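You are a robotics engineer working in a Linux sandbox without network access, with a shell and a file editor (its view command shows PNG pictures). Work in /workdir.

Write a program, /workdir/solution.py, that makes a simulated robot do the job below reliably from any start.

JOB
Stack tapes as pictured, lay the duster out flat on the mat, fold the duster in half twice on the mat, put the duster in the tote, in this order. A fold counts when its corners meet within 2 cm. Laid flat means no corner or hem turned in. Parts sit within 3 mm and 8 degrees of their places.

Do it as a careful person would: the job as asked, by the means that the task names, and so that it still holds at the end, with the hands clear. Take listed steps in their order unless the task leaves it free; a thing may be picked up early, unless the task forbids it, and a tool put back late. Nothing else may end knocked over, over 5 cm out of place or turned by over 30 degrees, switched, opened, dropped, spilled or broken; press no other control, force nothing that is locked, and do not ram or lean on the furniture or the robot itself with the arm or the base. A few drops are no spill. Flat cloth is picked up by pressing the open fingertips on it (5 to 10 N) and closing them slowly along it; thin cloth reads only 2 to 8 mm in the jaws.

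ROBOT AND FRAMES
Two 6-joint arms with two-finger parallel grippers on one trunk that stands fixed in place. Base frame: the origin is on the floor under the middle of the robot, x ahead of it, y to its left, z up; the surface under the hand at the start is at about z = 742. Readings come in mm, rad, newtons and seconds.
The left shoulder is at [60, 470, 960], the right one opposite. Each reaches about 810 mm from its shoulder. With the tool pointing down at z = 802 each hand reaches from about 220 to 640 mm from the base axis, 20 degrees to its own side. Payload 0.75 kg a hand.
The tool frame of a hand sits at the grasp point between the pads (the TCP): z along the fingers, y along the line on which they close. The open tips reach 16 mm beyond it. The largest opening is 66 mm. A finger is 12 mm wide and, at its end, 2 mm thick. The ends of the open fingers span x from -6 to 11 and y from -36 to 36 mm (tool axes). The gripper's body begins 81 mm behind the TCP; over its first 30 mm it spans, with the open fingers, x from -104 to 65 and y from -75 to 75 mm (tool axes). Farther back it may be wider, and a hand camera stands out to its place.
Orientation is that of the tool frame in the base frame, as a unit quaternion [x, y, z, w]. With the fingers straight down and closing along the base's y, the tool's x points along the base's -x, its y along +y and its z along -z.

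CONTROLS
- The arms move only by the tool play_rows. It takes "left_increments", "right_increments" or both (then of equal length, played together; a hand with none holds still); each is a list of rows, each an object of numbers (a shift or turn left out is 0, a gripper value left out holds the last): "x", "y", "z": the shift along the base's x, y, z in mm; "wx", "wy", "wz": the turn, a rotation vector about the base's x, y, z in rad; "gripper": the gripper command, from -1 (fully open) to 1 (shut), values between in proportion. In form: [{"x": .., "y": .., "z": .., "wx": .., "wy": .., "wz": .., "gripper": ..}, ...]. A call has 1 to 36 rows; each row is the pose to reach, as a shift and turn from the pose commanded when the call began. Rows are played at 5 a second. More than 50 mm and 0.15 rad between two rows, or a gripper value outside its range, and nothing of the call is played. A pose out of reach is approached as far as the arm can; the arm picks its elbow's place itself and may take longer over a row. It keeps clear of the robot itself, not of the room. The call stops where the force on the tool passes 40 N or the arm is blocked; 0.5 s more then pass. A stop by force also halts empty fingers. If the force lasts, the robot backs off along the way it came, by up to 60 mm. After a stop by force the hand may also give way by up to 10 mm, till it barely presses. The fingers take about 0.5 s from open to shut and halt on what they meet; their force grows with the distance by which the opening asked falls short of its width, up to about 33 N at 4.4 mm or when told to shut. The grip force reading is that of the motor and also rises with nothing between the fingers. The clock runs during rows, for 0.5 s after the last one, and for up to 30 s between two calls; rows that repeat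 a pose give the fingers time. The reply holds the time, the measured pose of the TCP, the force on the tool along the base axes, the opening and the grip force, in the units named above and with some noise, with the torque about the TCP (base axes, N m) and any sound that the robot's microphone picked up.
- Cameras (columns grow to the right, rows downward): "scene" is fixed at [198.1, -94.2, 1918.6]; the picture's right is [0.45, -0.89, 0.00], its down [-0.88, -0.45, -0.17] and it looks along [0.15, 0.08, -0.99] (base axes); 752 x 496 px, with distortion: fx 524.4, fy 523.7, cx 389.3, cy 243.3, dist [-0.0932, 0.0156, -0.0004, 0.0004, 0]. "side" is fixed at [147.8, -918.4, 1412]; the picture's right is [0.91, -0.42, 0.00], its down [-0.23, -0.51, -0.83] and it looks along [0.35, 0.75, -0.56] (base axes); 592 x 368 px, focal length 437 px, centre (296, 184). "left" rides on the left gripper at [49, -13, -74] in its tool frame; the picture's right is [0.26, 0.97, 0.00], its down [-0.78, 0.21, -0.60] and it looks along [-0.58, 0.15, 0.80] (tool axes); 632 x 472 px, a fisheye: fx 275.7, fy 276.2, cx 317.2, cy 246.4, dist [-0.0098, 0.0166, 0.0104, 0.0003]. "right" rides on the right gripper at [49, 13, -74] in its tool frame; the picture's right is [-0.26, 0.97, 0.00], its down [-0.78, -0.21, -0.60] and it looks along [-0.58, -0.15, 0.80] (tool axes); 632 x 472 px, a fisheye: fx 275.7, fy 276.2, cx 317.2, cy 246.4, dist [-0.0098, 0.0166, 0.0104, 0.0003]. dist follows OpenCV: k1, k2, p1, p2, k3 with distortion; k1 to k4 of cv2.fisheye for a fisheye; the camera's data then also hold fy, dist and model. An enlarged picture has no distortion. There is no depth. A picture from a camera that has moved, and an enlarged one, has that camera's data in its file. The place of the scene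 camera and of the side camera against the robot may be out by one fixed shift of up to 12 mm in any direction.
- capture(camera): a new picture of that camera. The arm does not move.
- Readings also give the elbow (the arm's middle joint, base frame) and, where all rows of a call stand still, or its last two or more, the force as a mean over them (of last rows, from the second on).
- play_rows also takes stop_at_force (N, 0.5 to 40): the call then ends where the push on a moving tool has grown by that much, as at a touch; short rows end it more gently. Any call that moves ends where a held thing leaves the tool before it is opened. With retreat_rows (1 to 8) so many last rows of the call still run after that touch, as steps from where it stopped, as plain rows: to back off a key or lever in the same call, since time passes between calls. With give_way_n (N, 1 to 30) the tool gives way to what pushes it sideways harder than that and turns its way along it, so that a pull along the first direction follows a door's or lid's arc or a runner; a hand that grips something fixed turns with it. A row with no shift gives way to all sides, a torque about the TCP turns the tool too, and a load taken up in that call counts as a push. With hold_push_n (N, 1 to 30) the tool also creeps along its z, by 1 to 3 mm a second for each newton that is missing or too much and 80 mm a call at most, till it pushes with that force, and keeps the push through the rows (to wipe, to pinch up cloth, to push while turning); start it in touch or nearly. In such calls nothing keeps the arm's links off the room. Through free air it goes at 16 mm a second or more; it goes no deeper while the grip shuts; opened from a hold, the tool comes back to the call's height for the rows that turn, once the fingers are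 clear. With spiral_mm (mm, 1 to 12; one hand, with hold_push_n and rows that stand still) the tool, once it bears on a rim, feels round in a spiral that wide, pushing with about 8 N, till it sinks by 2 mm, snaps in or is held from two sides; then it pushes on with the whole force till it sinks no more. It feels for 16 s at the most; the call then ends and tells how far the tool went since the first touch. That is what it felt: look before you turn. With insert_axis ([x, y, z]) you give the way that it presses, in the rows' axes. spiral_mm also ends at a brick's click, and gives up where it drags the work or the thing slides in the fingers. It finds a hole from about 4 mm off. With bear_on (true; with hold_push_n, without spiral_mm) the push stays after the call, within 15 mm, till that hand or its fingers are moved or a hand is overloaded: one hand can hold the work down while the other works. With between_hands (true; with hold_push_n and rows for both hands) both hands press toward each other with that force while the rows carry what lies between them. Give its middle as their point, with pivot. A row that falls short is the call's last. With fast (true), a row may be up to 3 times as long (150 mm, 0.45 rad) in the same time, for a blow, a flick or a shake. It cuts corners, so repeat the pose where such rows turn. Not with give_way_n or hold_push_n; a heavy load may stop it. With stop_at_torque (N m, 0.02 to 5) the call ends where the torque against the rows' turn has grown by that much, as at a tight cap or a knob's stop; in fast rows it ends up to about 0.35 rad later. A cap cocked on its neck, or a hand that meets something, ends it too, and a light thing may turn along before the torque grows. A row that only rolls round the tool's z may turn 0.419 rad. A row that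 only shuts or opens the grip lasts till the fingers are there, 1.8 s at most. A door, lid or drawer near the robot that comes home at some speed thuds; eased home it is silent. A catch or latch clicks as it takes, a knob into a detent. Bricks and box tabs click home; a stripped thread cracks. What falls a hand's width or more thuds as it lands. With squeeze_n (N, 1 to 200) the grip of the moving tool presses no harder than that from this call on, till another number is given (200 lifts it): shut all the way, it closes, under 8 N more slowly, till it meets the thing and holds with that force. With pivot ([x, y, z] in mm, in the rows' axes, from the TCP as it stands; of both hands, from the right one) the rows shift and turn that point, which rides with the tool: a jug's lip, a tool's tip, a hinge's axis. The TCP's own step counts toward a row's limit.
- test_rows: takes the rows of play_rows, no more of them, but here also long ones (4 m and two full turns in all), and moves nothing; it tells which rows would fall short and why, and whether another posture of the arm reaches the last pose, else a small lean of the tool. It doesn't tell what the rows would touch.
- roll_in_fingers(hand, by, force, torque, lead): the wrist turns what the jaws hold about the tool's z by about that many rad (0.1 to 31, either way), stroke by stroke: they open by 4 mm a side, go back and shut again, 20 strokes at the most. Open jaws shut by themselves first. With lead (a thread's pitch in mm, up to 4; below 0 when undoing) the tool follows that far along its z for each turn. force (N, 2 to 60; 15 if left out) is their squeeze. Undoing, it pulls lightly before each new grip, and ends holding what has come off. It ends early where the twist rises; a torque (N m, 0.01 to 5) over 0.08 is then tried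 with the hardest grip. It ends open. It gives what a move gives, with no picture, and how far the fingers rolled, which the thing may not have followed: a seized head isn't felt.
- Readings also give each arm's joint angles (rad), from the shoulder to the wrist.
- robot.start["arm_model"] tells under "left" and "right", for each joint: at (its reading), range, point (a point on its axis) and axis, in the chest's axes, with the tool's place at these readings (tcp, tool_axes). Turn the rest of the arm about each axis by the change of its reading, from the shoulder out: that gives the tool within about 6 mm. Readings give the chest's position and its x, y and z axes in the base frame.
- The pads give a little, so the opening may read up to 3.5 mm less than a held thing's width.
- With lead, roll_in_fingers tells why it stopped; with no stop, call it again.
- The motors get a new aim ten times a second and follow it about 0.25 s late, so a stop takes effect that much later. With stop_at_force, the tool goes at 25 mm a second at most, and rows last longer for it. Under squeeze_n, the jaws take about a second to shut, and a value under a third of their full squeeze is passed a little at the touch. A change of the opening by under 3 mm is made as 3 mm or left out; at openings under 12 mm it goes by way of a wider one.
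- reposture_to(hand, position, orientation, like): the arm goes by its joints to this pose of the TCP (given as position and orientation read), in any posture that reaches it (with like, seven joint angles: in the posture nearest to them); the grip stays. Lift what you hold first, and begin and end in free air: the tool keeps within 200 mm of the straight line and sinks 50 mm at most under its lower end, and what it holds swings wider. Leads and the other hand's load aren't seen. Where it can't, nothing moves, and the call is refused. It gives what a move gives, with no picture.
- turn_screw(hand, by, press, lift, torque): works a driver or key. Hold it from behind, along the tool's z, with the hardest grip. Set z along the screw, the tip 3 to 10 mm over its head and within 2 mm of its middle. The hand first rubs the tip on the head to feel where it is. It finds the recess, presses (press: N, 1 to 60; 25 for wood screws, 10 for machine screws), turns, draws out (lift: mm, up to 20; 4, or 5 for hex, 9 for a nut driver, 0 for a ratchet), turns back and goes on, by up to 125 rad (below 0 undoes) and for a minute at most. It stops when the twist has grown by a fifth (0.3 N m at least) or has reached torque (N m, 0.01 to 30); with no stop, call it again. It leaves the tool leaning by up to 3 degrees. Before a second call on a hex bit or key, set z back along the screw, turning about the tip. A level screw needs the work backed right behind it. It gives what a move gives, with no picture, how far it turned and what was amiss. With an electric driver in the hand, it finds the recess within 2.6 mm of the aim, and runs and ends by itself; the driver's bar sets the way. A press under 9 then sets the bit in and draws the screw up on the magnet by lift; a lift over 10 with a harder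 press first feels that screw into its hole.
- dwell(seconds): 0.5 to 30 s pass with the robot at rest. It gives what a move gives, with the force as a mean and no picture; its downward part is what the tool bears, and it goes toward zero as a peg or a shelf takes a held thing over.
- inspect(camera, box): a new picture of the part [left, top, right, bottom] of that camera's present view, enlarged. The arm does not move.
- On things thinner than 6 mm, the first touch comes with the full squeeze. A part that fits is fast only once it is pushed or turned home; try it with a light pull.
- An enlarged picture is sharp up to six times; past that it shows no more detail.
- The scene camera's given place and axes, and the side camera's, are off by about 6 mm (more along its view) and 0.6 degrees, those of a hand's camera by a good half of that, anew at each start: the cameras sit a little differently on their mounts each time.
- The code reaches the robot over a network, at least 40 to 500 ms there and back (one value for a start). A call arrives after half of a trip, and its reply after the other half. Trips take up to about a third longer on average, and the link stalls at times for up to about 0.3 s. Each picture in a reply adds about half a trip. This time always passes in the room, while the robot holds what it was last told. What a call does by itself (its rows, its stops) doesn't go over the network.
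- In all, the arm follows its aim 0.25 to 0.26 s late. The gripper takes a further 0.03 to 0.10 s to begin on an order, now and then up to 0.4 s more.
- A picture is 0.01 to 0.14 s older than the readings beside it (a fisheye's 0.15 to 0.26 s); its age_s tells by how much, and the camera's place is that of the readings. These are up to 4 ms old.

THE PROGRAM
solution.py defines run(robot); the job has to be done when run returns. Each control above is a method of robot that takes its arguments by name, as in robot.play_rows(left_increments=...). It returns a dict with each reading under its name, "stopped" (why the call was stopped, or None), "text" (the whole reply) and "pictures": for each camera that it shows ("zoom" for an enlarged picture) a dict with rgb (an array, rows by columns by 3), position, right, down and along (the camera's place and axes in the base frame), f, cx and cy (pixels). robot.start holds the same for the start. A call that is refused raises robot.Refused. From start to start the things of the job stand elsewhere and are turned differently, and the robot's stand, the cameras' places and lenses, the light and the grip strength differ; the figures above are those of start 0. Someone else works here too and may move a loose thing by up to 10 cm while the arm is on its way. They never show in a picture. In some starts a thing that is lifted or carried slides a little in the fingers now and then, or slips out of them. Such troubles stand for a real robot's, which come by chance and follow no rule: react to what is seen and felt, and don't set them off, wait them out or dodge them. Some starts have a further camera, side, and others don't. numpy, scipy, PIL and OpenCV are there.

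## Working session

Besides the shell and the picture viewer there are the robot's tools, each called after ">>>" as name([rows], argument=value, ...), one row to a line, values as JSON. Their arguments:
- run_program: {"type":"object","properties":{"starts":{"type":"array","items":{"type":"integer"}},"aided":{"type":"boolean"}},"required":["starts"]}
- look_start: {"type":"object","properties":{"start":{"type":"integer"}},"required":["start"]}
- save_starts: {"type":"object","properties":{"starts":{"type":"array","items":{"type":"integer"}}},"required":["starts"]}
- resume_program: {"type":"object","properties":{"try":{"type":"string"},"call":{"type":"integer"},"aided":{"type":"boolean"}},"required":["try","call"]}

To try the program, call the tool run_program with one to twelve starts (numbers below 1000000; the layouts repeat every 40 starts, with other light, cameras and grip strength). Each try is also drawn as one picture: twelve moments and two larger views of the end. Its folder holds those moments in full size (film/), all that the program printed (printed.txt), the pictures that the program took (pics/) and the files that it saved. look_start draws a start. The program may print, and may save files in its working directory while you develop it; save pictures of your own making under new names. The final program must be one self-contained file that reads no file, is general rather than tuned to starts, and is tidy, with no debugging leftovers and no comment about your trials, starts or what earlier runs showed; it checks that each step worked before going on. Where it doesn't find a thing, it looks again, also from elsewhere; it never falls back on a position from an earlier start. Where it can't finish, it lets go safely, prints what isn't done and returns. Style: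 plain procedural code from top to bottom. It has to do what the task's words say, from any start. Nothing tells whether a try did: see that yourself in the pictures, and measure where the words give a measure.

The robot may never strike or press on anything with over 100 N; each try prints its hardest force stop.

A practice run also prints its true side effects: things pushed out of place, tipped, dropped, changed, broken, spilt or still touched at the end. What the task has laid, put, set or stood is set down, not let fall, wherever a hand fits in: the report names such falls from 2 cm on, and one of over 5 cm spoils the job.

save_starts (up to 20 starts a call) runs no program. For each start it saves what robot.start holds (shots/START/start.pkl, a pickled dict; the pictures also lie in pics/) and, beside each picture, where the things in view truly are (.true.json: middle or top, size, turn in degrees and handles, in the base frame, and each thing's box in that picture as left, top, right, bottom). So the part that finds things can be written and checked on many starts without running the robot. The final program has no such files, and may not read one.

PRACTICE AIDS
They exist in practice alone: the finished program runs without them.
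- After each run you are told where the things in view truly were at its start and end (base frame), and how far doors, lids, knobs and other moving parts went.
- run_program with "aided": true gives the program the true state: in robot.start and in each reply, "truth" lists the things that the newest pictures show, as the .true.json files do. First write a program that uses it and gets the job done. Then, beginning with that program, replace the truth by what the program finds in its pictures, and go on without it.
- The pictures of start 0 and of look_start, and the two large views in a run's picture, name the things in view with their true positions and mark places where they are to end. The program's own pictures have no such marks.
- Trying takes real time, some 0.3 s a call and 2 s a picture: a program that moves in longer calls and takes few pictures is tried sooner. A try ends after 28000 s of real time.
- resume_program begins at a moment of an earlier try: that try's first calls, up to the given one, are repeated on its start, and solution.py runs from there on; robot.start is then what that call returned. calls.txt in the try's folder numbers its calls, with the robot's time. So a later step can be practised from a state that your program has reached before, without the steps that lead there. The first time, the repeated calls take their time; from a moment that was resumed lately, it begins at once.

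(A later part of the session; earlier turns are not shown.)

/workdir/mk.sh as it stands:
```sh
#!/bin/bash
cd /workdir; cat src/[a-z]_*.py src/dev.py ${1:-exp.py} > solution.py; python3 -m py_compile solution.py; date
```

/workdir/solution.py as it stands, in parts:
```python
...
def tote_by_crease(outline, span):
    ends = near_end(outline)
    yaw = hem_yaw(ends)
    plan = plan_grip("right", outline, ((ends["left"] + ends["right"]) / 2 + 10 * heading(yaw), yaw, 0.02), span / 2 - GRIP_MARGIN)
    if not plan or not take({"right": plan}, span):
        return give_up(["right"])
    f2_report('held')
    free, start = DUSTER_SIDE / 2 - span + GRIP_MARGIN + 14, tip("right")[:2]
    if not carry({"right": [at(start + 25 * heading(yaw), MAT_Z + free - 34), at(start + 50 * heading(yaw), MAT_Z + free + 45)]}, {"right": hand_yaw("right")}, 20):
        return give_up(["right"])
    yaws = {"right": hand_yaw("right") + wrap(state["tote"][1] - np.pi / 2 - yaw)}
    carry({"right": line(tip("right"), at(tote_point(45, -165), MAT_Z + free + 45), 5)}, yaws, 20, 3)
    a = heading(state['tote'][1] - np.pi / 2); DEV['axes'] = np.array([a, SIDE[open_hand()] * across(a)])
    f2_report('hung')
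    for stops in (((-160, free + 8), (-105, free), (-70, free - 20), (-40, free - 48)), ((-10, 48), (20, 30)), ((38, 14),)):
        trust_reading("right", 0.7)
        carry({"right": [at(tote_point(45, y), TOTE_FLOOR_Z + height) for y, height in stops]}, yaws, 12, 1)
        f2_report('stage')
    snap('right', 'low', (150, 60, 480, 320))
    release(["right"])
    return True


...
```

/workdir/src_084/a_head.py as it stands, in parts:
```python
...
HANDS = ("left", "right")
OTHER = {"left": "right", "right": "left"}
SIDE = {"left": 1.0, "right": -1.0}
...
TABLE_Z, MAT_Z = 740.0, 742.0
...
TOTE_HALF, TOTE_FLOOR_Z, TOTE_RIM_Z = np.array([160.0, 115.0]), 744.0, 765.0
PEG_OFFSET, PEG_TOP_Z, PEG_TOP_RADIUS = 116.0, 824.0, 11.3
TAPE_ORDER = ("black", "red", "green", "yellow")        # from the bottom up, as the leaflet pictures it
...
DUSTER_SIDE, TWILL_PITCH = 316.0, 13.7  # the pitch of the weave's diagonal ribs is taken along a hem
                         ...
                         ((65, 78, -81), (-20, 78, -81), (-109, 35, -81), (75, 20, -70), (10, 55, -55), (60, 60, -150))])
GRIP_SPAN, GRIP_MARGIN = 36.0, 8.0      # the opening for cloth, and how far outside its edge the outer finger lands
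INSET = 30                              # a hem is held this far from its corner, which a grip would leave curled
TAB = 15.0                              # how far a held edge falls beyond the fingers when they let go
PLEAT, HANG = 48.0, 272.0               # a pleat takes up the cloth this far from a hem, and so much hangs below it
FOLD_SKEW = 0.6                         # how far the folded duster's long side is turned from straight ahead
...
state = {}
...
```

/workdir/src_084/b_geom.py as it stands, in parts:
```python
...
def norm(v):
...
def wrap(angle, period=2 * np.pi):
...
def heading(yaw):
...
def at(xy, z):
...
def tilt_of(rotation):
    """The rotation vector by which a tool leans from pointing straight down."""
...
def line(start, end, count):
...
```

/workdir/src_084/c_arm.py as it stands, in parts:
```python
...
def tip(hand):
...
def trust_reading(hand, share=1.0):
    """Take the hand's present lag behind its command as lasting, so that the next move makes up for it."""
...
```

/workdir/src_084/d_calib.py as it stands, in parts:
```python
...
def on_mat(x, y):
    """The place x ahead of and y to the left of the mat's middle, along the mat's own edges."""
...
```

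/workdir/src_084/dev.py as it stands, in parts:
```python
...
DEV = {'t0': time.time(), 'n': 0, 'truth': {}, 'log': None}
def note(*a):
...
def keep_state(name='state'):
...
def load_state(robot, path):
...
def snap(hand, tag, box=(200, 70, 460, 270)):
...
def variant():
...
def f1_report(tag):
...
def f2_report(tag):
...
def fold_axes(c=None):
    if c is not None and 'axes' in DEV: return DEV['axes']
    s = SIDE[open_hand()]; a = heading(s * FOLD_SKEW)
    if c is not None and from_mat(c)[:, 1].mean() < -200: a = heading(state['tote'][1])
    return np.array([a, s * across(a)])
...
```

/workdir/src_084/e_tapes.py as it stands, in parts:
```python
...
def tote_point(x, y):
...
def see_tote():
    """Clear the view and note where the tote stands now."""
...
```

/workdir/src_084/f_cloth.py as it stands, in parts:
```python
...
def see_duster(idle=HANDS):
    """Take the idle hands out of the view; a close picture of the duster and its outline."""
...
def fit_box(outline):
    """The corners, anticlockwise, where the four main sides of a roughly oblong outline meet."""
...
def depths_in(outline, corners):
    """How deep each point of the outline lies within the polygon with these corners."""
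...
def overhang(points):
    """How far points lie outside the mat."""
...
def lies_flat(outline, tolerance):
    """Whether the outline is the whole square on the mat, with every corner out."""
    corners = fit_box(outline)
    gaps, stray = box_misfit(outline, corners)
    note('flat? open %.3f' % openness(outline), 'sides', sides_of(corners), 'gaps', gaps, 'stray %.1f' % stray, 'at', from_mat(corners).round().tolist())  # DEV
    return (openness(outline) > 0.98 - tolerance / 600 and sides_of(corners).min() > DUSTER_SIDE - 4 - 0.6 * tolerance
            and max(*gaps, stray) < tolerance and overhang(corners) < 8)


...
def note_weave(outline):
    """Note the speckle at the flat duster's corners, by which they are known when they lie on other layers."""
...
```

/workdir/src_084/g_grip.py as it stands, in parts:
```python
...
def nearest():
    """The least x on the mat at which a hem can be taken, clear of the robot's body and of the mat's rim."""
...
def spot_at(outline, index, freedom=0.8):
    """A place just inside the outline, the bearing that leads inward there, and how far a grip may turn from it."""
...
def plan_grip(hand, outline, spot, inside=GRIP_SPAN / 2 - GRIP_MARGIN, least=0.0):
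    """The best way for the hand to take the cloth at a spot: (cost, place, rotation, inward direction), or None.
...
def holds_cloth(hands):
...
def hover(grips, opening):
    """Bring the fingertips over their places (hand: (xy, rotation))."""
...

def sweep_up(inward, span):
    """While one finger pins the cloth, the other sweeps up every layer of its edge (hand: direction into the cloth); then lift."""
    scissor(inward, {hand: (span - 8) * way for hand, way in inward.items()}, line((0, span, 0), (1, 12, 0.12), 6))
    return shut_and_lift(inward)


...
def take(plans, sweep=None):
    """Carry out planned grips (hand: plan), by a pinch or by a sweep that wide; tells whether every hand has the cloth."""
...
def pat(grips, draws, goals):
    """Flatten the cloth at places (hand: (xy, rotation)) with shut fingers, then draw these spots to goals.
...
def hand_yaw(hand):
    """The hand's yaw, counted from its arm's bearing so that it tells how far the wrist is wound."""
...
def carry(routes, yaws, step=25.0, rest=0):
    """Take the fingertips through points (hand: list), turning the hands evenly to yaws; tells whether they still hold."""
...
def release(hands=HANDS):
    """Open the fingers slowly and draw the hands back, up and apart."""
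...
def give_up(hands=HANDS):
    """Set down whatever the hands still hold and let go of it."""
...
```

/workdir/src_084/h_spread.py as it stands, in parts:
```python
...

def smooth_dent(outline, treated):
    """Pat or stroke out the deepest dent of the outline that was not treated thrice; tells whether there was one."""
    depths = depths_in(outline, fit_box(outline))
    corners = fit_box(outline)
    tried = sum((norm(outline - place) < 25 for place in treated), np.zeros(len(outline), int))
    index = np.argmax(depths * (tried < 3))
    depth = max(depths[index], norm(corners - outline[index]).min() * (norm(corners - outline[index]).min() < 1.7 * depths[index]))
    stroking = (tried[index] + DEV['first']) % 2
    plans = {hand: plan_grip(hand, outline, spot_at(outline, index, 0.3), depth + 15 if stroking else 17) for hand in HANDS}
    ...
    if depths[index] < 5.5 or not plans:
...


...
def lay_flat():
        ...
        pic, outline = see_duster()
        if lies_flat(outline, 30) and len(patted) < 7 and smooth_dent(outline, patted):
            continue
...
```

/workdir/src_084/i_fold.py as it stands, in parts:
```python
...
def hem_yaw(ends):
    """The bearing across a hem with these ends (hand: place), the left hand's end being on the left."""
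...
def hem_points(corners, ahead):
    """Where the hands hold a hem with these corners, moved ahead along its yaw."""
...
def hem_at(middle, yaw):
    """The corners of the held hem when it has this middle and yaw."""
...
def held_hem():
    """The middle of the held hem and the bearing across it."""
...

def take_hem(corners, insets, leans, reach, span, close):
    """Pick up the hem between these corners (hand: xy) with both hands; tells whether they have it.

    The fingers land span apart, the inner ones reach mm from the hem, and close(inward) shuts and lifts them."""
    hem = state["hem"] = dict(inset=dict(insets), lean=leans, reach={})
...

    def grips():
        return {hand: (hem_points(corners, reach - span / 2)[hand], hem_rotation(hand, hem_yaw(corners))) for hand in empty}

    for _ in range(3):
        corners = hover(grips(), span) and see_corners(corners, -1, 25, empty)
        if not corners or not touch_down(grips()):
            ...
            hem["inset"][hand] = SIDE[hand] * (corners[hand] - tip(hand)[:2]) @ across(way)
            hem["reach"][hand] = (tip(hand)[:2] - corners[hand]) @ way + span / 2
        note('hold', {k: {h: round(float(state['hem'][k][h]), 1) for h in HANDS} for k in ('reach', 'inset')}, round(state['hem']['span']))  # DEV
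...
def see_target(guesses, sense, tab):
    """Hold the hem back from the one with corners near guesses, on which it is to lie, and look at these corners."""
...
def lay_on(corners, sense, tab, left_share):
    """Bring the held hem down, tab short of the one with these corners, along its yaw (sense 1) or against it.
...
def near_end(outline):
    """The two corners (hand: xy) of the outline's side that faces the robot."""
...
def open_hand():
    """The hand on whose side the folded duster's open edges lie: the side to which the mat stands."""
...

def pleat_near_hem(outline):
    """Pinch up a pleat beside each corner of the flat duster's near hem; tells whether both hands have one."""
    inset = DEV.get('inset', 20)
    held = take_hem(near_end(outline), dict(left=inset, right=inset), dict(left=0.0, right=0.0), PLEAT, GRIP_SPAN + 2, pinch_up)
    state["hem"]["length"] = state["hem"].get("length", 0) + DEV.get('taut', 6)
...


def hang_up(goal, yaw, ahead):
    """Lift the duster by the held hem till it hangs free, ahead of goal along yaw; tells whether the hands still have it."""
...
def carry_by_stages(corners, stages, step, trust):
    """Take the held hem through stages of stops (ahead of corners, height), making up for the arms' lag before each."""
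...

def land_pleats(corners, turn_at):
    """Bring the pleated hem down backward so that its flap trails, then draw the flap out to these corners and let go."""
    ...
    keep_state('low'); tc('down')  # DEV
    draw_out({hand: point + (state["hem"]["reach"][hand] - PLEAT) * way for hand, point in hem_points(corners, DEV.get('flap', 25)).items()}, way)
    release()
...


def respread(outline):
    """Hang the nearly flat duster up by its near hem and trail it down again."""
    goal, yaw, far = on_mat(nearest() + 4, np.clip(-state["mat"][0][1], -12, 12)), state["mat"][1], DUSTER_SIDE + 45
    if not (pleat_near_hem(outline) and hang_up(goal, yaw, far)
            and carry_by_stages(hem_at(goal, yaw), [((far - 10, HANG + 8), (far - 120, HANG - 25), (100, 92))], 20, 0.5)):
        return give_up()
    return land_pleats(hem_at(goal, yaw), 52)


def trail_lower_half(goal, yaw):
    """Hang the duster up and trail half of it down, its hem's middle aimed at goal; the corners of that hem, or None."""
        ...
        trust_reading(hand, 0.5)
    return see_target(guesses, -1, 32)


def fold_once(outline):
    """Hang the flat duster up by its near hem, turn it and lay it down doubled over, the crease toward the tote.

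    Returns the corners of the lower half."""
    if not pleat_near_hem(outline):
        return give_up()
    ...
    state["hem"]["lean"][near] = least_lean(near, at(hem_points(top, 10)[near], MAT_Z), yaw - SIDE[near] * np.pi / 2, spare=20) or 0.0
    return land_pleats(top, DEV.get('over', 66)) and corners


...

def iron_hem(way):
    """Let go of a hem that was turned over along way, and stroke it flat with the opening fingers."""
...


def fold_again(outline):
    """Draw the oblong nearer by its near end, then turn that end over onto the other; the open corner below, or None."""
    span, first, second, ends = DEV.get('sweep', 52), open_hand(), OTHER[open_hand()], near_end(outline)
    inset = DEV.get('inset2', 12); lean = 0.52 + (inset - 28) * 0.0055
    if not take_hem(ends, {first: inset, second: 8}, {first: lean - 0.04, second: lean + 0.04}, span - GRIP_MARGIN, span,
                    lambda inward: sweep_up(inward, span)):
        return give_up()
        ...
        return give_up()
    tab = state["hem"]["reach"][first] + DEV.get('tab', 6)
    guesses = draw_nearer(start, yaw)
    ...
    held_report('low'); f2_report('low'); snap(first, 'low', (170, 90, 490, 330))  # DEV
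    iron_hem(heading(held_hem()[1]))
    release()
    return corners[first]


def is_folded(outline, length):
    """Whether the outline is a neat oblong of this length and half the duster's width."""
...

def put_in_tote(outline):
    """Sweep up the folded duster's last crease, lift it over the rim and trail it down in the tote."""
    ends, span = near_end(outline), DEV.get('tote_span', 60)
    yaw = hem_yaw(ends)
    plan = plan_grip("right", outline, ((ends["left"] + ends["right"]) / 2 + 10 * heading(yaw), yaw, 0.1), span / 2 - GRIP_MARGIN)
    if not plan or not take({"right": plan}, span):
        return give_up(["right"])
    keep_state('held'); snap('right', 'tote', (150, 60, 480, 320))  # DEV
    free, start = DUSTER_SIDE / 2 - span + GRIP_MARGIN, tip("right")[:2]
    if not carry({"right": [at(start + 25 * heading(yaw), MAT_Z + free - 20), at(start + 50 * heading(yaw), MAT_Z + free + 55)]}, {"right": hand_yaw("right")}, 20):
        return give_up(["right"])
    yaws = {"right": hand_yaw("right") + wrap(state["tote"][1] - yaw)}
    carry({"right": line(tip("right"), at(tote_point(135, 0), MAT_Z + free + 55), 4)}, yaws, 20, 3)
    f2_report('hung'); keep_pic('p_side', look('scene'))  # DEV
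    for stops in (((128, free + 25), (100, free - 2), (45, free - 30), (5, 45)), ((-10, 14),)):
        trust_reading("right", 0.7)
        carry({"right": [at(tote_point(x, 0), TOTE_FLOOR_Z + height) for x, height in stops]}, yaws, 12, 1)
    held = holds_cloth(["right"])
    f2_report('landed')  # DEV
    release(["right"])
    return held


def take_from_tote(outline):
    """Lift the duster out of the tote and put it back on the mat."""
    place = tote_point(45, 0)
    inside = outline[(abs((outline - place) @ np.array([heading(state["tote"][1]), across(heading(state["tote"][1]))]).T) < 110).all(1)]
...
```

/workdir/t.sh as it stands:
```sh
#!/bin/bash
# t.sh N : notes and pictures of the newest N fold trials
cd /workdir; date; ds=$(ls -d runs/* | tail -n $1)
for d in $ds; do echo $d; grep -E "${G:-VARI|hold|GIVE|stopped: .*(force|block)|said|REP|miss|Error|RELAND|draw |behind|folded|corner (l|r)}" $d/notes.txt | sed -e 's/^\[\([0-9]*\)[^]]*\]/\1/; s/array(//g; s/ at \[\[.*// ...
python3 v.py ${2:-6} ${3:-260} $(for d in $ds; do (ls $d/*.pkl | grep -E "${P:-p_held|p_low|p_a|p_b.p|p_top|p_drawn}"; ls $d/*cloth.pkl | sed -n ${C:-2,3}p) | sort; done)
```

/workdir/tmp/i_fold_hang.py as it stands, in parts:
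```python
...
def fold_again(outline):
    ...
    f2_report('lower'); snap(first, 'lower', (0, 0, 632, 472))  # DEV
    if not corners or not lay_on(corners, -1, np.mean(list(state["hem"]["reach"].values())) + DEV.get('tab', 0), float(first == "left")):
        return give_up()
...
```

View /workdir/tmp/m.png

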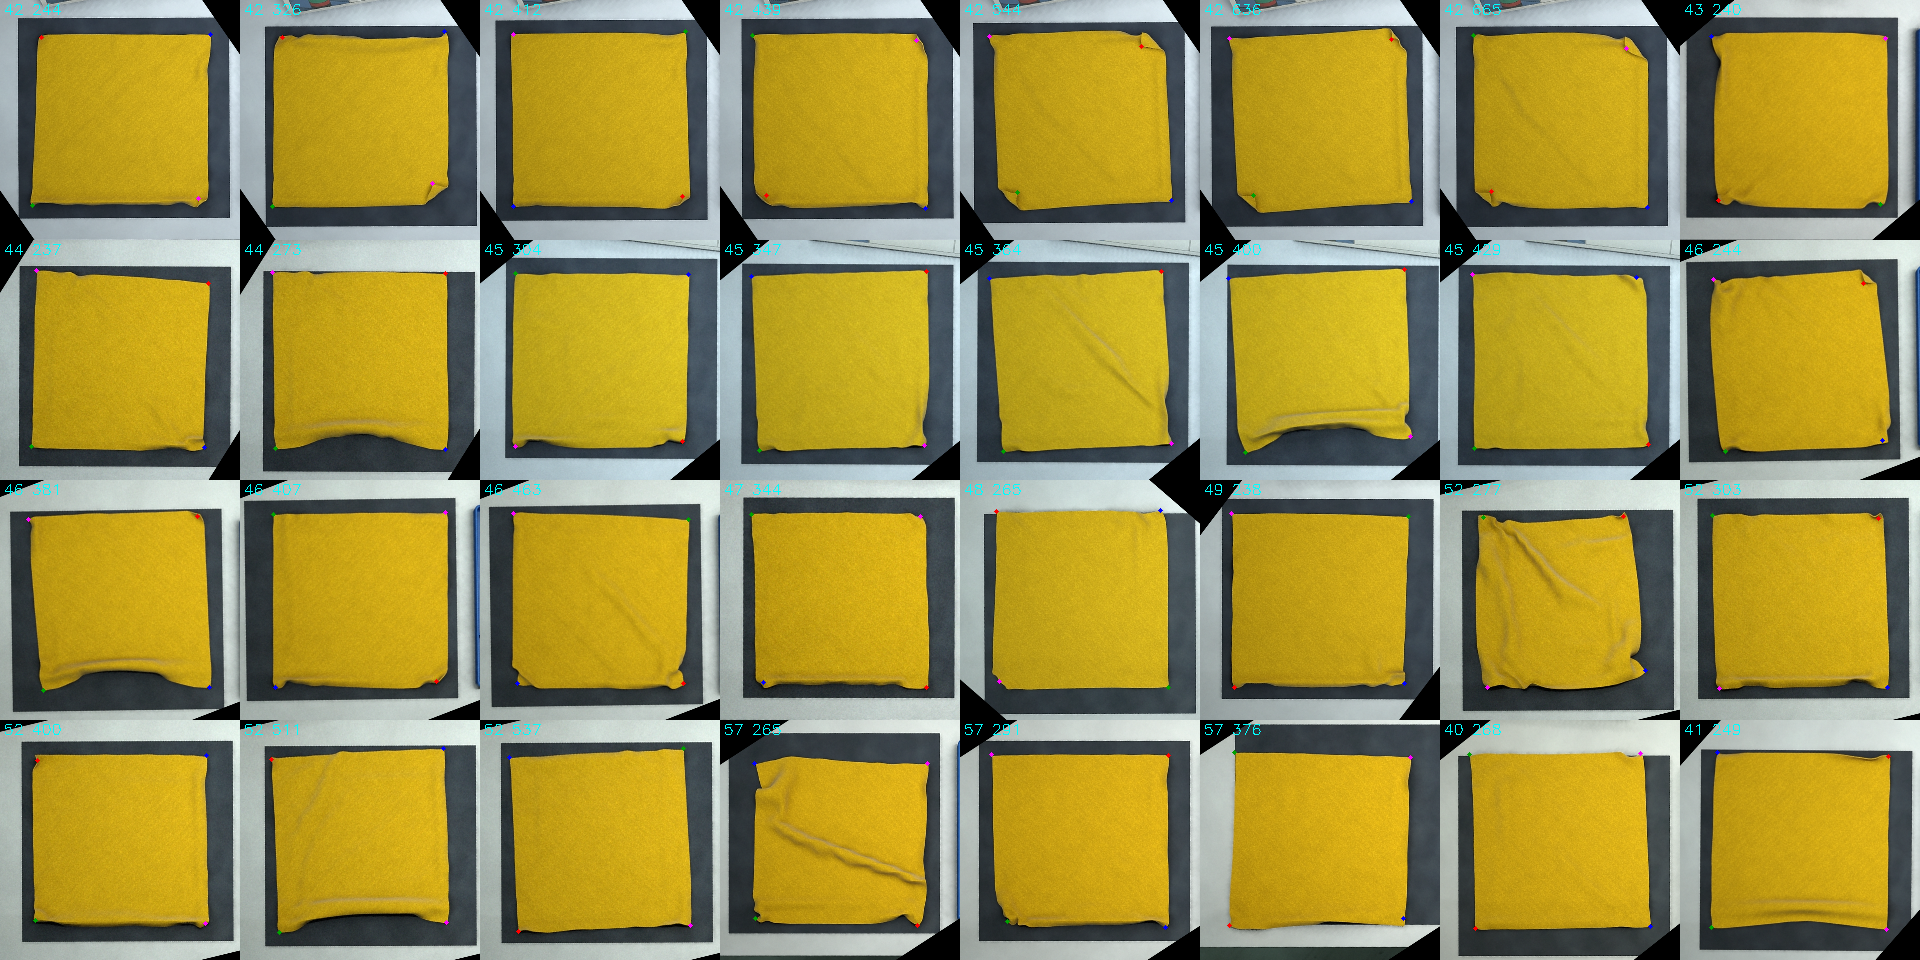

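```bash
cd /workdir; ls runs/067_start3/*state* runs/067_start2/*state* | tail -30 | tr '\n' ' '; cat > exp.py <<'EOF'
def respread2(outline, span, sweep, inset):
    global HANG
    HANG = DUSTER_SIDE - 14
    goal, yaw, far = on_mat(nearest() + 4, np.clip(-state["mat"][0][1], -12, 12)), state["mat"][1], DUSTER_SIDE + 30
    close = (lambda inward: sweep_up(inward, span)) if sweep else pinch_up
    if not take_hem(near_end(outline), dict(left=inset, right=inset), dict(left=0.0, right=0.0), span - GRIP_MARGIN, span, close):
        return give_up()
    snap('left', 'held', (170, 90, 490, 330)); snap('right', 'held', (170, 90, 490, 330))
    if not (hang_up(goal, yaw, far) and carry_by_stages(hem_at(goal, yaw), [((far - 10, HANG + 8), (far - 120, HANG - 25), (45, 34)), ((20, 14),)], 20, 0.7)):
        return give_up()
    release()


@guarded
def run(robot):
    k = variant()
    load_state(robot, ['/workdir/runs/067_start3/271_state.pkl', '/workdir/runs/067_start2/268_state.pkl'][k])
    for V in [[(28, True, 30), (28, False, 30), (28, True, 16)], [(28, False, 16), (24, False, 30), (28, True, 30)]][k]:
        note('VARI', V)
        o = see_duster()[1]; lies_flat(o, 12)
        respread2(o, *V)
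    o = see_duster()[1]; lies_flat(o, 12)
EOF
echo 0 > tmp/variant; ./mk.sh
```

```text
runs/067_start2/940_state.pkl runs/067_start2/967_state.pkl runs/067_start2/994_state.pkl runs/067_start3/182_state.pkl runs/067_start3/199_state.pkl runs/067_start3/226_state.pkl runs/067_start3/254_state.pkl runs/067_start3/271_state.pkl runs/067_start3/307_state.pkl runs/067_start3/327_state.pkl runs/067_start3/347_state.pkl runs/067_start3/405_state.pkl runs/067_start3/422_state.pkl runs/067_start3/440_state.pkl runs/067_start3/472_state.pkl runs/067_start3/493_state.pkl runs/067_start3/511_state.pkl runs/067_start3/516_state.pkl runs/067_start3/546_state.pkl runs/067_start3/572_state.pkl runs/067_start3/596_state.pkl runs/067_start3/613_state.pkl runs/067_start3/627_state.pkl runs/067_start3/641_state.pkl runs/067_start3/655_state.pkl runs/067_start3/693_state.pkl runs/067_start3/713_state.pkl runs/067_start3/769_state.pkl runs/067_start3/785_state.pkl runs/067_start3/817_state.pkl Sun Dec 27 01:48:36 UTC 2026
```

>>> resume_program(try="067_start3", call=271, aided=true)

```text
start 3: the program ran to its end; ended at 627 s after 98 calls; force stops 0; side effects: none; picture: runs/091_start3/film.png
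truly, at the start (base frame, mm): black tape roll middle [424.0, 278.0, 749.0], turned 124.0 degrees; red tape roll middle [339.0, 471.0, 749.0], turned -166.0 degrees; green tape roll middle [475.0, 504.0, 749.0], turned 110.0 degrees; yellow tape roll middle [316.0, 306.0, 749.0], turned 169.0 degrees; duster middle [578.0, 340.0, 758.0], its own corners [[629.0, 381.0, 741.0], [667.0, 300.0, 755.0], [513.0, 340.0, 741.0], [504.0, 439.0, 741.0]], 25% lying open; mat top [468.0, 32.0, 742.0], turned -90.0 degrees; tote top [513.0, -303.0, 744.0], turned -90.0 degrees; tote middle [468.0, -303.0, 782.0], turned -90.0 degrees
truly, at the end (base frame, mm): black tape roll middle [351.0, -304.0, 753.0], turned 63.0 degrees; red tape roll middle [353.0, -302.0, 772.0], turned 105.0 degrees; green tape roll middle [353.0, -303.0, 791.0], turned 16.0 degrees; yellow tape roll middle [352.0, -304.0, 810.0], turned 111.0 degrees; duster middle [485.0, 17.0, 743.0], its own corners [[327.0, 175.0, 743.0], [326.0, -140.0, 744.0], [644.0, -140.0, 743.0], [639.0, 161.0, 751.0]], 100% lying open; mat top [468.0, 32.0, 742.0], turned -90.0 degrees; tote top [513.0, -303.0, 744.0], turned -90.0 degrees; wire hank middle [345.0, -781.0, 753.0], turned 90.0 degrees; wire hank middle [433.0, -824.0, 753.0], turned 90.0 degrees; wire hank middle [331.0, -868.0, 753.0], turned 90.0 degrees; tote middle [468.0, -303.0, 782.0], turned -90.0 degrees; wire hank middle [438.0, -923.0, 753.0], turned 90.0 degrees
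```

>>> resume_program(try="067_start2", call=268, aided=true)

```text
start 2: the program ran to its end; ended at 667 s after 93 calls; force stops 0; side effects: none; picture: runs/092_start2/film.png
truly, at the start (base frame, mm): black tape roll middle [446.0, 163.0, 749.0], turned -5.0 degrees; red tape roll middle [398.0, 360.0, 749.0], turned 92.0 degrees; green tape roll middle [351.0, 205.0, 749.0], turned -76.0 degrees; yellow tape roll middle [299.0, 311.0, 749.0], turned -169.0 degrees; duster middle [623.0, 318.0, 759.0], its own corners [[687.0, 338.0, 741.0], [683.0, 247.0, 748.0], [525.0, 345.0, 743.0], [560.0, 402.0, 744.0]], 22% lying open; mat top [468.0, -68.0, 742.0], turned -90.0 degrees; tote top [513.0, -403.0, 744.0], turned -90.0 degrees
truly, at the end (base frame, mm): black tape roll middle [352.0, -404.0, 753.0], turned -71.0 degrees; red tape roll middle [353.0, -403.0, 772.0], turned 4.0 degrees; green tape roll middle [353.0, -403.0, 791.0], turned -140.0 degrees; yellow tape roll middle [352.0, -403.0, 810.0], turned 120.0 degrees; duster middle [487.0, -53.0, 743.0], its own corners [[327.0, -210.0, 747.0], [333.0, 93.0, 743.0], [644.0, 106.0, 743.0], [644.0, -208.0, 746.0]], 100% lying open; mat top [468.0, -68.0, 742.0], turned -90.0 degrees; tote top [513.0, -403.0, 744.0], turned -90.0 degrees; tote middle [468.0, -403.0, 782.0], turned -90.0 degrees; wire hank middle [345.0, -881.0, 753.0], turned 90.0 degrees; wire hank middle [433.0, -924.0, 753.0], turned 90.0 degrees
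```

```bash
cd /workdir; CUT=170 G="VARI|hold|stopped|GIVE|lifted|said|Error|cloth open|flat\?" P="p_held" C=1,4 ./t.sh 2 10 192
```

```text
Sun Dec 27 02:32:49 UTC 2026
runs/091_start3
271 VARI (28, True, 30)
273 cloth open 1.01 1.0 [[-151, 154, 745], [-149, -162, 743], [165, -160, 743], [166, 147, 745]]
273 flat? open 1.010 sides [319.2 315.9 319.9 316. ] gaps [4.3 2.2 5.5 0.4] stray 5.1
288 hold {'reach': {'left': 19.6, 'right': 19.8}, 'inset': {'left': 31.1, 'right': 31.4}} 254
296 lifted left tip [336.4 159.  781.5] lag [0. 0. 0.] [-0.  0.  0.] F [-0.4, -2.3, -5.6] w 1.7 gf 33.4
296 lifted right tip [336.9 -98.5 774.6] lag [0. 0. 0.] [0. 0. 0.] F [0.9, 2.5, -4.8] w 1.5 gf 32.8
303 VARI (28, False, 30)
307 cloth open 1.01 0.98 [[-143, 145, 743], [-140, -171, 743], [176, -169, 743], [176, 139, 746]]
307 flat? open 1.011 sides [315.1 319.  317.8 319. ] gaps [0.9 1.2 2.8 6.8] stray 5.2
322 hold {'reach': {'left': 19.1, 'right': 20.3}, 'inset': {'left': 29.5, 'right': 32.4}} 254
325 lifted left tip [332.6 150.8 776.5] lag [0. 0. 0.] [-0.  0.  0.] F [1.9, -4.4, -3.9] w 1.5 gf 32.6
325 lifted right tip [ 335.6 -107.3  774.6] lag [0. 0. 0.] [-0. -0.  0.] F [1.7, 4.2, -3.5] w 1.7 gf 33.7
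332 VARI (28, True, 16)
336 cloth open 1.01 0.99 [[-142, 146, 743], [-142, -167, 746], [174, -167, 743], [172, 136, 748]]
336 flat? open 1.007 sides [313.2 318.6 319.5 319.1] gaps [ 0.4  0.2  2.9 13.6] stray 10.5
350 hold {'reach': {'left': 19.5, 'right': 19.9}, 'inset': {'left': 17.5, 'right': 17.0}} 280
358 lifted left tip [346.1 162.2 782.3] lag [0. 0. 0.] [ 0.  0. -0.] F [0.4, -2.8, -4.3] w 1.7 gf 33.1
358 lifted right tip [ 345.6 -122.6  778.4] lag [0. 0. 0.] [ 0. -0. -0.] F [1.4, 2.9, -5.0] w 1.7 gf 33.2
369 cloth open 1.01 1.0 [[-141, 143, 743], [-142, -172, 744], [176, -172, 743], [171, 129, 751]]
369 flat? open 1.009 sides [316.2 320.  318.5 317.2] gaps [ 0.9  1.8  3.2 14.4] stray 11.4
runs/092_start2
268 VARI (28, False, 16)
270 cloth open 0.99 0.99 [[-145, -145, 743], [-155, 153, 743], [144, 196, 741], [168, -117, 746]]
270 flat? open 0.989 sides [314.5 315.  313.3 314.6] gaps [9.2 0.4 2.9 3.7] stray 6.8
284 hold {'reach': {'left': 19.4, 'right': 18.1}, 'inset': {'left': 14.9, 'right': 15.8}} 281
287 lifted left tip [305.9  87.1 774.3] lag [0. 0. 0.] [-0.  0.  0.] F [1.5, -1.6, -4.9] w 1.8 gf 29.2
287 lifted right tip [ 325.  -205.6  775.7] lag [ 0. -0.  0.] [-0.  0. -0.] F [0.4, 1.3, -4.6] w 1.6 gf 29.2
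294 VARI (24, False, 30)
298 cloth open 0.98 0.98 [[-138, -141, 748], [-148, 159, 743], [158, 192, 743], [176, -123, 746]]
298 flat? open 0.985 sides [311.5 313.2 316.6 313.4] gaps [6.3 1.1 3.1 4.8] stray 5.6
313 hold {'reach': {'left': 18.6, 'right': 14.2}, 'inset': {'left': 33.9, 'right': 29.7}} 246
316 lifted left tip [322.2  70.  773.3] lag [0. 0. 0.] [ 0.  0. -0.] F [2.3, -2.7, -4.8] w 2.0 gf 4.1
316 lifted right tip [ 330.3 -187.1  777.1] lag [0. 0. 0.] [ 0.  0. -0.] F [1.7, 2.0, -4.6] w 2.1 gf 4.8
323 VARI (28, True, 30)
327 cloth open 0.99 0.99 [[-136, -144, 745], [-136, 159, 743], [173, 178, 743], [178, -135, 746]]
327 flat? open 0.988 sides [310.2 313.2 314.4 319.2] gaps [6.7 0.9 2.6 4. ] stray 4.7
342 hold {'reach': {'left': 18.8, 'right': 19.4}, 'inset': {'left': 29.0, 'right': 28.8}} 252
346 stopped: stopped in row 3 (right hand): the held thing left the tool; the commanded pose is now the measured one
350 lifted left tip [342.9  71.9 775.8] lag [0. 0. 0.] [ 0. -0.  0.] F [2.0, -3.3, -4.4] w 1.8 gf 29.0
350 lifted right tip [ 348.5 -185.7  783.3] lag [0. 0. 0.] [-0. -0.  0.] F [1.1, 0.6, -5.4] w 1.6 gf 28.9
361 cloth open 0.99 1.0 [[-141, -142, 747], [-135, 161, 743], [176, 174, 743], [176, -140, 746]]
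361 flat? open 0.995 sides [312.4 316.5 314.4 317.6] gaps [7.1 1.5 3.2 2.4] stray 4.7
```

View /workdir/tmp/m.png

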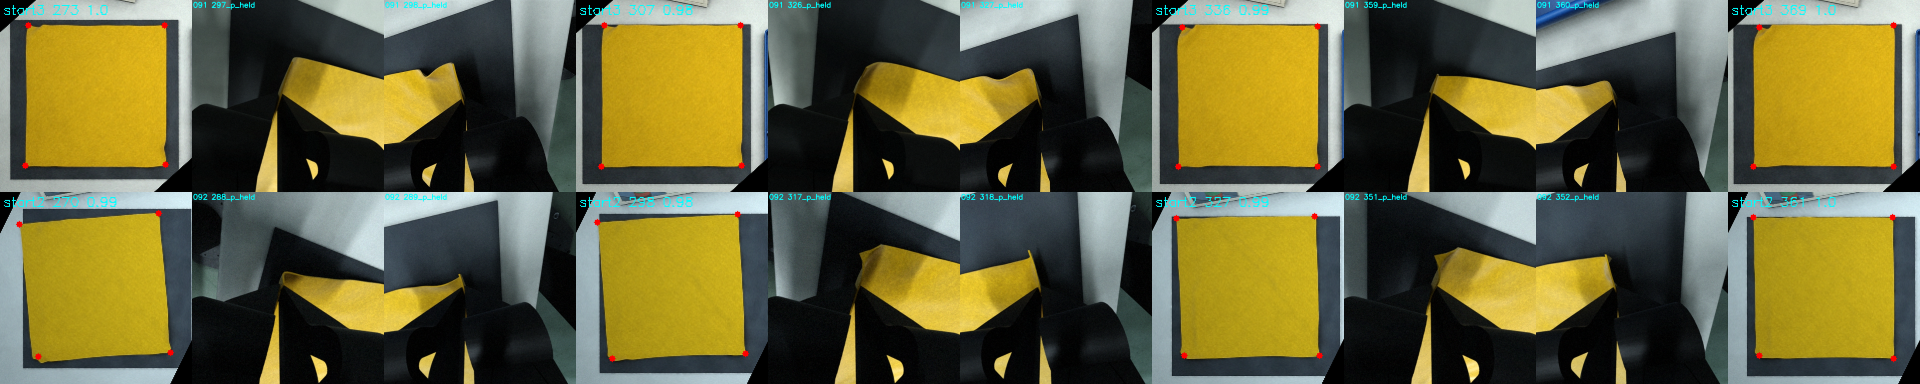

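```bash
cd /workdir; python3 - <<'EOF'
import re
def sub(path, a, b, count=1):
    s = open(path).read()
    assert a in s, (path, a)
    open(path, 'w').write(s.replace(a, b, count))
def cut(path, name, new=''):
    s = open(path).read()
    m = re.search(r'^def %s\(.*?(?=^def |^# -----|\Z)' % name, s, re.S | re.M)
    assert m, name
    open(path, 'w').write(s[:m.start()] + new + s[m.end():])
open('tmp/ed.py', 'w').write('''import re
def sub(path, a, b, count=1):
    s = open(path).read()
    assert a in s, (path, a)
    open(path, 'w').write(s.replace(a, b, count))
def cut(path, name, new=''):
    s = open(path).read()
    m = re.search(r'^def %s\\(.*?(?=^def |^# -----|\\Z)' % name, s, re.S | re.M)
    assert m, name
    open(path, 'w').write(s[:m.start()] + new + s[m.end():])
''')
H, G, S, F = 'src/a_head.py', 'src/g_grip.py', 'src/h_spread.py', 'src/i_fold.py'
sub(H, 'GRIP_SPAN, GRIP_MARGIN = 36.0, 8.0      # the opening for cloth, and how far outside its edge the outer finger lands',
       'GRIP_MARGIN = 8.0                       # how far outside the cloth\'s edge the outer finger lands\n'
       'HEM_SPAN, PLEAT_SPAN = 28.0, 60.0       # the narrow opening stands a hem up uncreased; the wide one takes a stiff pleat')
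sub(H, 'PLEAT, HANG = 48.0, 272.0               # a pleat takes up the cloth this far from a hem, and so much hangs below it',
       'HANG = 302.0                            # how much of the duster hangs below a held hem')
sub(H, 'TAB = 15.0 ', 'TAB = 12.0 ')
s = open(G).read().replace('GRIP_SPAN', 'HEM_SPAN'); open(G, 'w').write(s)
s = open(S).read().replace('GRIP_SPAN', 'HEM_SPAN'); open(S, 'w').write(s)
cut(G, 'draw_out'); cut(G, 'stroke')
cut(F, 'pleat_near_hem', '''def take_near_hem(outline):
    """Pick up the flat duster's near hem; tells whether both hands have it."""
    inset = DEV.get('inset', 18)
    return take_hem(near_end(outline), dict(left=inset, right=inset), dict(left=0.0, right=0.0), pinch_up)


''')
sub(F, '''def take_hem(corners, insets, leans, reach, span, close):
    """Pick up the hem between these corners (hand: xy) with both hands; tells whether they have it.

    The fingers land span apart, the inner ones reach mm from the hem, and close(inward) shuts and lifts them."""''',
'''def take_hem(corners, insets, leans, close):
    """Pick up the hem between these corners (hand: xy) with both hands; tells whether they have it.

    close(inward) shuts and lifts the hands, given each one's direction into the cloth."""''')
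sub(F, 'hem_points(corners, reach - span / 2)', 'hem_points(corners, HEM_SPAN / 2 - GRIP_MARGIN)')
sub(F, 'hover(grips(), span) and', 'hover(grips(), HEM_SPAN) and')
sub(F, '@ way + span / 2', '@ way + HEM_SPAN / 2')
cut(F, 'land_pleats'); cut(F, 'line_up'); cut(F, 'iron_hem')
cut(F, 'respread', '''def respread(outline):
    """Hang the nearly flat duster up by its near hem and trail it down again."""
    goal, yaw, far = on_mat(nearest() - 2, np.clip(-state["mat"][0][1], -12, 12)), state["mat"][1], DUSTER_SIDE + 30
    stages = ((far - 10, HANG + 8), (far - 120, HANG - 25), (TAB + 30, 34)), ((TAB + 5, 14),)
    if not (take_near_hem(outline) and hang_up(goal, yaw, far) and carry_by_stages(hem_at(goal, yaw), stages, 20, 0.7)):
        return give_up()
    release()


''')
sub(F, 'return see_target(guesses, -1, 32)', 'return see_target(guesses, -1, TAB + 10)')
sub(F, 'if not pleat_near_hem(outline):', 'if not take_near_hem(outline):')
sub(F, '''    return land_pleats(top, DEV.get('over', 66)) and corners''', '''    if not lay_on(top, -1, DEV.get('tab1', TAB + 4), 0.5):
        return give_up()
    f1_report('low')  # DEV
    release()
    return corners''')
sub(F, '''    span, first, second, ends = DEV.get('sweep', 52), open_hand(), OTHER[open_hand()], near_end(outline)''',
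       '''    first, second, ends = open_hand(), OTHER[open_hand()], near_end(outline)''')
sub(F, '''{first: lean - 0.04, second: lean + 0.04}, span - GRIP_MARGIN, span,
                    lambda inward: sweep_up(inward, span)):''', '''{first: lean - 0.04, second: lean + 0.04}, sweep_up):''')
sub(F, "DEV.get('tab', 6)", "DEV.get('tab', 0)")
sub(F, '''    iron_hem(heading(held_hem()[1]))\n''', '')
sub(G, 'def sweep_up(inward, span):', 'def sweep_up(inward, span=HEM_SPAN):')
cut(F, 'put_in_tote', '''def put_in_tote(outline):
    """Sweep up the folded duster's last crease and trail the duster into the tote over its rim, which combs the hems flat."""
    ends = near_end(outline)
    yaw = hem_yaw(ends)
    plan = plan_grip("right", outline, ((ends["left"] + ends["right"]) / 2 + 10 * heading(yaw), yaw, 0.05), PLEAT_SPAN / 2 - GRIP_MARGIN)
    if not plan or not take({"right": plan}, PLEAT_SPAN):
        return give_up(["right"])
    keep_state('held'); f2_report('held')  # DEV
    free, start = DUSTER_SIDE / 2 - PLEAT_SPAN + 22, tip("right")[:2]
    lift = [at(start + 25 * heading(yaw), MAT_Z + free - 34), at(start + 50 * heading(yaw), MAT_Z + free + 45)]
    yaws = {"right": hand_yaw("right") + wrap(state["tote"][1] - np.pi / 2 - yaw)}
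    if not (carry({"right": lift}, {"right": hand_yaw("right")}, 20)
            and carry({"right": line(tip("right"), at(tote_point(COMPARTMENT_X, -165), MAT_Z + free + 45), 5)}, yaws, 20, 3)):
        return give_up(["right"])
    for stops in (((-160, free + 8), (-105, free), (-70, free - 20), (-40, free - 48)), ((-10, 48), (20, 30)), ((38, 14),)):
        trust_reading("right", 0.7)
        carry({"right": [at(tote_point(COMPARTMENT_X, y), TOTE_FLOOR_Z + height) for y, height in stops]}, yaws, 12, 1)
    held = holds_cloth(["right"])
    release(["right"])
    return held


''')
sub(F, 'place = tote_point(45, 0)', 'place = tote_point(COMPARTMENT_X, 0)')
sub(H, 'PEG_OFFSET, PEG_TOP_Z', "COMPARTMENT_X = 45.0                    # the middle of the tote's free compartment, along its long side\nPEG_OFFSET, PEG_TOP_Z")
sub('src/dev.py', "a = heading(state['tote'][1])", "a = heading(state['tote'][1] - np.pi / 2)")
cut(S, 'smooth_dent', '''def pat_dent(outline, treated):
    """Pat out the deepest dent of the outline that was not treated twice; tells whether there was one."""
    depths = depths_in(outline, fit_box(outline))
    depths *= sum((norm(outline - place) < 25 for place in treated), np.zeros(len(outline))) < 2
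    index = depths.argmax()
    plans = {hand: plan_grip(hand, outline, spot_at(outline, index, 0.3), 17) for hand in HANDS}
    plans = sorted(((plan, hand) for hand, plan in plans.items() if plan), key=lambda option: option[0][0])
    if depths[index] < 7.5 or not plans:
        return False
    (_, place, rotation, way), hand = plans[0]
    treated.append(outline[index])
    note('PAT', 'pat', hand, outline[index].round().tolist(), 'depth %.1f %.1f' % (depths[index], depths[index]), 'lean %.2f' % norm(tilt_of(rotation)))  # DEV
    pat({hand: (place, rotation)}, {hand: np.clip(2 * depths[index], 12, 26) * way}, {hand: place - 5 * way})
    return True


''')
sub(S, 'len(patted) < 7 and smooth_dent(outline, patted)', 'len(patted) < 5 and pat_dent(outline, patted)')
sub('src/f_cloth.py', 'overhang(corners) < 8', 'overhang(corners) < 14')
EOF
cat > exp.py <<'EOF'
@guarded
def run(robot):
    k = variant()
    load_state(robot, ['/workdir/runs/067_start3/271_state.pkl', '/workdir/runs/067_start2/268_state.pkl'][k])
    o = see_duster()[1]; note_weave(o); s = SIDE[open_hand()]
    below = fold_once(o)
    o = see_duster()[1]; f1_report('F1'); is_folded(o, DUSTER_SIDE)
    below = fold_again(o)
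    o = see_duster()[1]; f2_report('F2'); is_folded(o, DUSTER_SIDE / 2)
    see_tote(); put_in_tote(o)
    o = see_duster()[1]; f2_report('END'); is_folded(o, DUSTER_SIDE / 2)
EOF
echo 0 > tmp/variant; ./mk.sh; python3 chk.py
```

```text
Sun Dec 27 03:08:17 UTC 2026
```

>>> resume_program(try="067_start3", call=271, aided=true)

```text
start 3: the program ran to its end; ended at 643 s after 118 calls; force stops 0; side effects: none; picture: runs/093_start3/film.png
truly, at the start (base frame, mm): black tape roll middle [424.0, 278.0, 749.0], turned 124.0 degrees; red tape roll middle [339.0, 471.0, 749.0], turned -166.0 degrees; green tape roll middle [475.0, 504.0, 749.0], turned 110.0 degrees; yellow tape roll middle [316.0, 306.0, 749.0], turned 169.0 degrees; duster middle [578.0, 340.0, 758.0], its own corners [[629.0, 381.0, 741.0], [667.0, 300.0, 755.0], [513.0, 340.0, 741.0], [504.0, 439.0, 741.0]], 25% lying open; mat top [468.0, 32.0, 742.0], turned -90.0 degrees; tote top [513.0, -303.0, 744.0], turned -90.0 degrees; tote middle [468.0, -303.0, 782.0], turned -90.0 degrees
truly, at the end (base frame, mm): black tape roll middle [351.0, -304.0, 753.0], turned 63.0 degrees; red tape roll middle [353.0, -302.0, 772.0], turned 105.0 degrees; green tape roll middle [353.0, -303.0, 791.0], turned 16.0 degrees; yellow tape roll middle [352.0, -304.0, 810.0], turned 111.0 degrees; duster middle [510.0, -301.0, 750.0], its own corners [[591.0, -367.0, 746.0], [583.0, -386.0, 747.0], [582.0, -373.0, 756.0], [574.0, -375.0, 745.0]], 25% lying open; mat top [468.0, 32.0, 742.0], turned -90.0 degrees; tote top [513.0, -303.0, 744.0], turned -90.0 degrees; wire hank middle [345.0, -781.0, 753.0], turned 90.0 degrees; wire hank middle [433.0, -824.0, 753.0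], turned 90.0 degrees; wire hank middle [331.0, -868.0, 753.0], turned 90.0 degrees; tote middle [468.0, -303.0, 782.0], turned -90.0 degrees; wire hank middle [438.0, -923.0, 753.0], turned 90.0 degrees
```

```bash
cd /workdir; P="p_held|p_low" C=1,4 ./t.sh 1 6 300; grep "\] low" $(ls -d runs/* | tail -1)/notes.txt
```

```text
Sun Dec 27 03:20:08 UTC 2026
runs/093_start3
279 corner left ([1., 2.]), [-150.9,  155.8]), 1.3)
280 corner right ([1.6, 1. ]), [-150.7, -161.3]), 4.6)
291 corner left ([ 1., -1.]), [-149.8,  154.8]), 2.0)
292 corner right ([0., 0.]), [-150.7, -161.3]), 3.9)
292 hold {'reach': {'left': 20.2, 'right': 21.1}, 'inset': {'left': 19.8, 'right': 18.2}} 278
300 corner left ([-14.8,   5.4]), [103.2, 190.1]), 7.5)
301 corner right ([-23.1,   8.4]), [-160. ,   20.6]), 5.2)
305 REP low 2-1 [  7. -12.] z [ 5. 24.] 3-4 [ -3. -13.] z [ 9. 20.] pairs 23 17
312 REP F1 2-1 [ 5. -3.] z [ 2. 13.] 3-4 [-3. -3.] z [8. 8.] pairs 13 4
312 folded? open 0.506 sides [159.6 316.8 160.  316.5] gaps [3.  2.  1.1 6.4] stray 5.1
314 corner left ([ 0.2, -0.4]), [-159.3,   19.6]), 6.2)
315 corner right ([1.1, 0.4]), [ -74. , -114.4]), 2.2)
326 corner left ([0.8, 1.5]), [-159.4,   21.3]), 7.9)
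327 corner right ([ 2.1, -0.8]), [ -71.8, -113.9]), 4.2)
327 hold {'reach': {'left': 19.8, 'right': 23.0}, 'inset': {'left': 14.4, 'right': 10.5}} 136
336 REP held from tip [[282, 29, -34], [280, 32, -19], [-3, 1, 14], [-3, 10, 6]] span 135 [2.5, 1.7]
339 behind 0.00
339 draw 116 back 190.0
341 REP drawn from tip [[214, 26, -163], [211, 29, -146], [0, 1, 15], [-1, 11, 8]] span 136 [2.5, 1.7]
344 corner left ([39.8, 15.8]), [-40.4, 118.6]), 2.9)
345 corner right ([56.9, 29.6]), [55.2,  5.2]), 8.3)
349 REP low from tip [[12, 15, -16], [14, 19, -14], [1, 2, 14], [-1, 10, 7]] span 134 [2.5, 1.7]
350 REP low (  1   4  2) ( -9 -15 30) (-12  -7 23) z1 0 all 36 at [-49. 113.]
358 REP F2 (  0   2  5) ( 17  -5  6) (  7 -12 12) z1 0 all 19 at [-49. 114.]
358 folded? open 0.254 sides [158.6 156.4 162.5 158.5] gaps [3.3 0.7 3.2 8.1] stray 6.8
378 REP held (  7  -0  2) ( 24  -7  3) ( 14 -11  9) z1 0 all 25 at [-52. 112.]
389 REP END ( -8  17  3) ( 11   9  4) ( -2   8 13) z1 2 all 21 at [ 106. -407.]
389 folded? open 0.236 sides [148.9 161.3 153.5 152.1] gaps [4.7 7.7 9.2 0.3] stray 10.5
[304 514s 170r] low left [ 97.2 167.6] [-0.3  1.1  1.1] 1.5
[304 514s 170r] low right [-136.7   17.3] [-0.5  1.2  0. ] 1.5
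[348 575s 373r] low left [-48.1  93.2] [-2.5 -0.   1.9] 2.5
[348 575s 373r] low right [40.8 -7.5] [0.6 2.  2.7] 1.7
```

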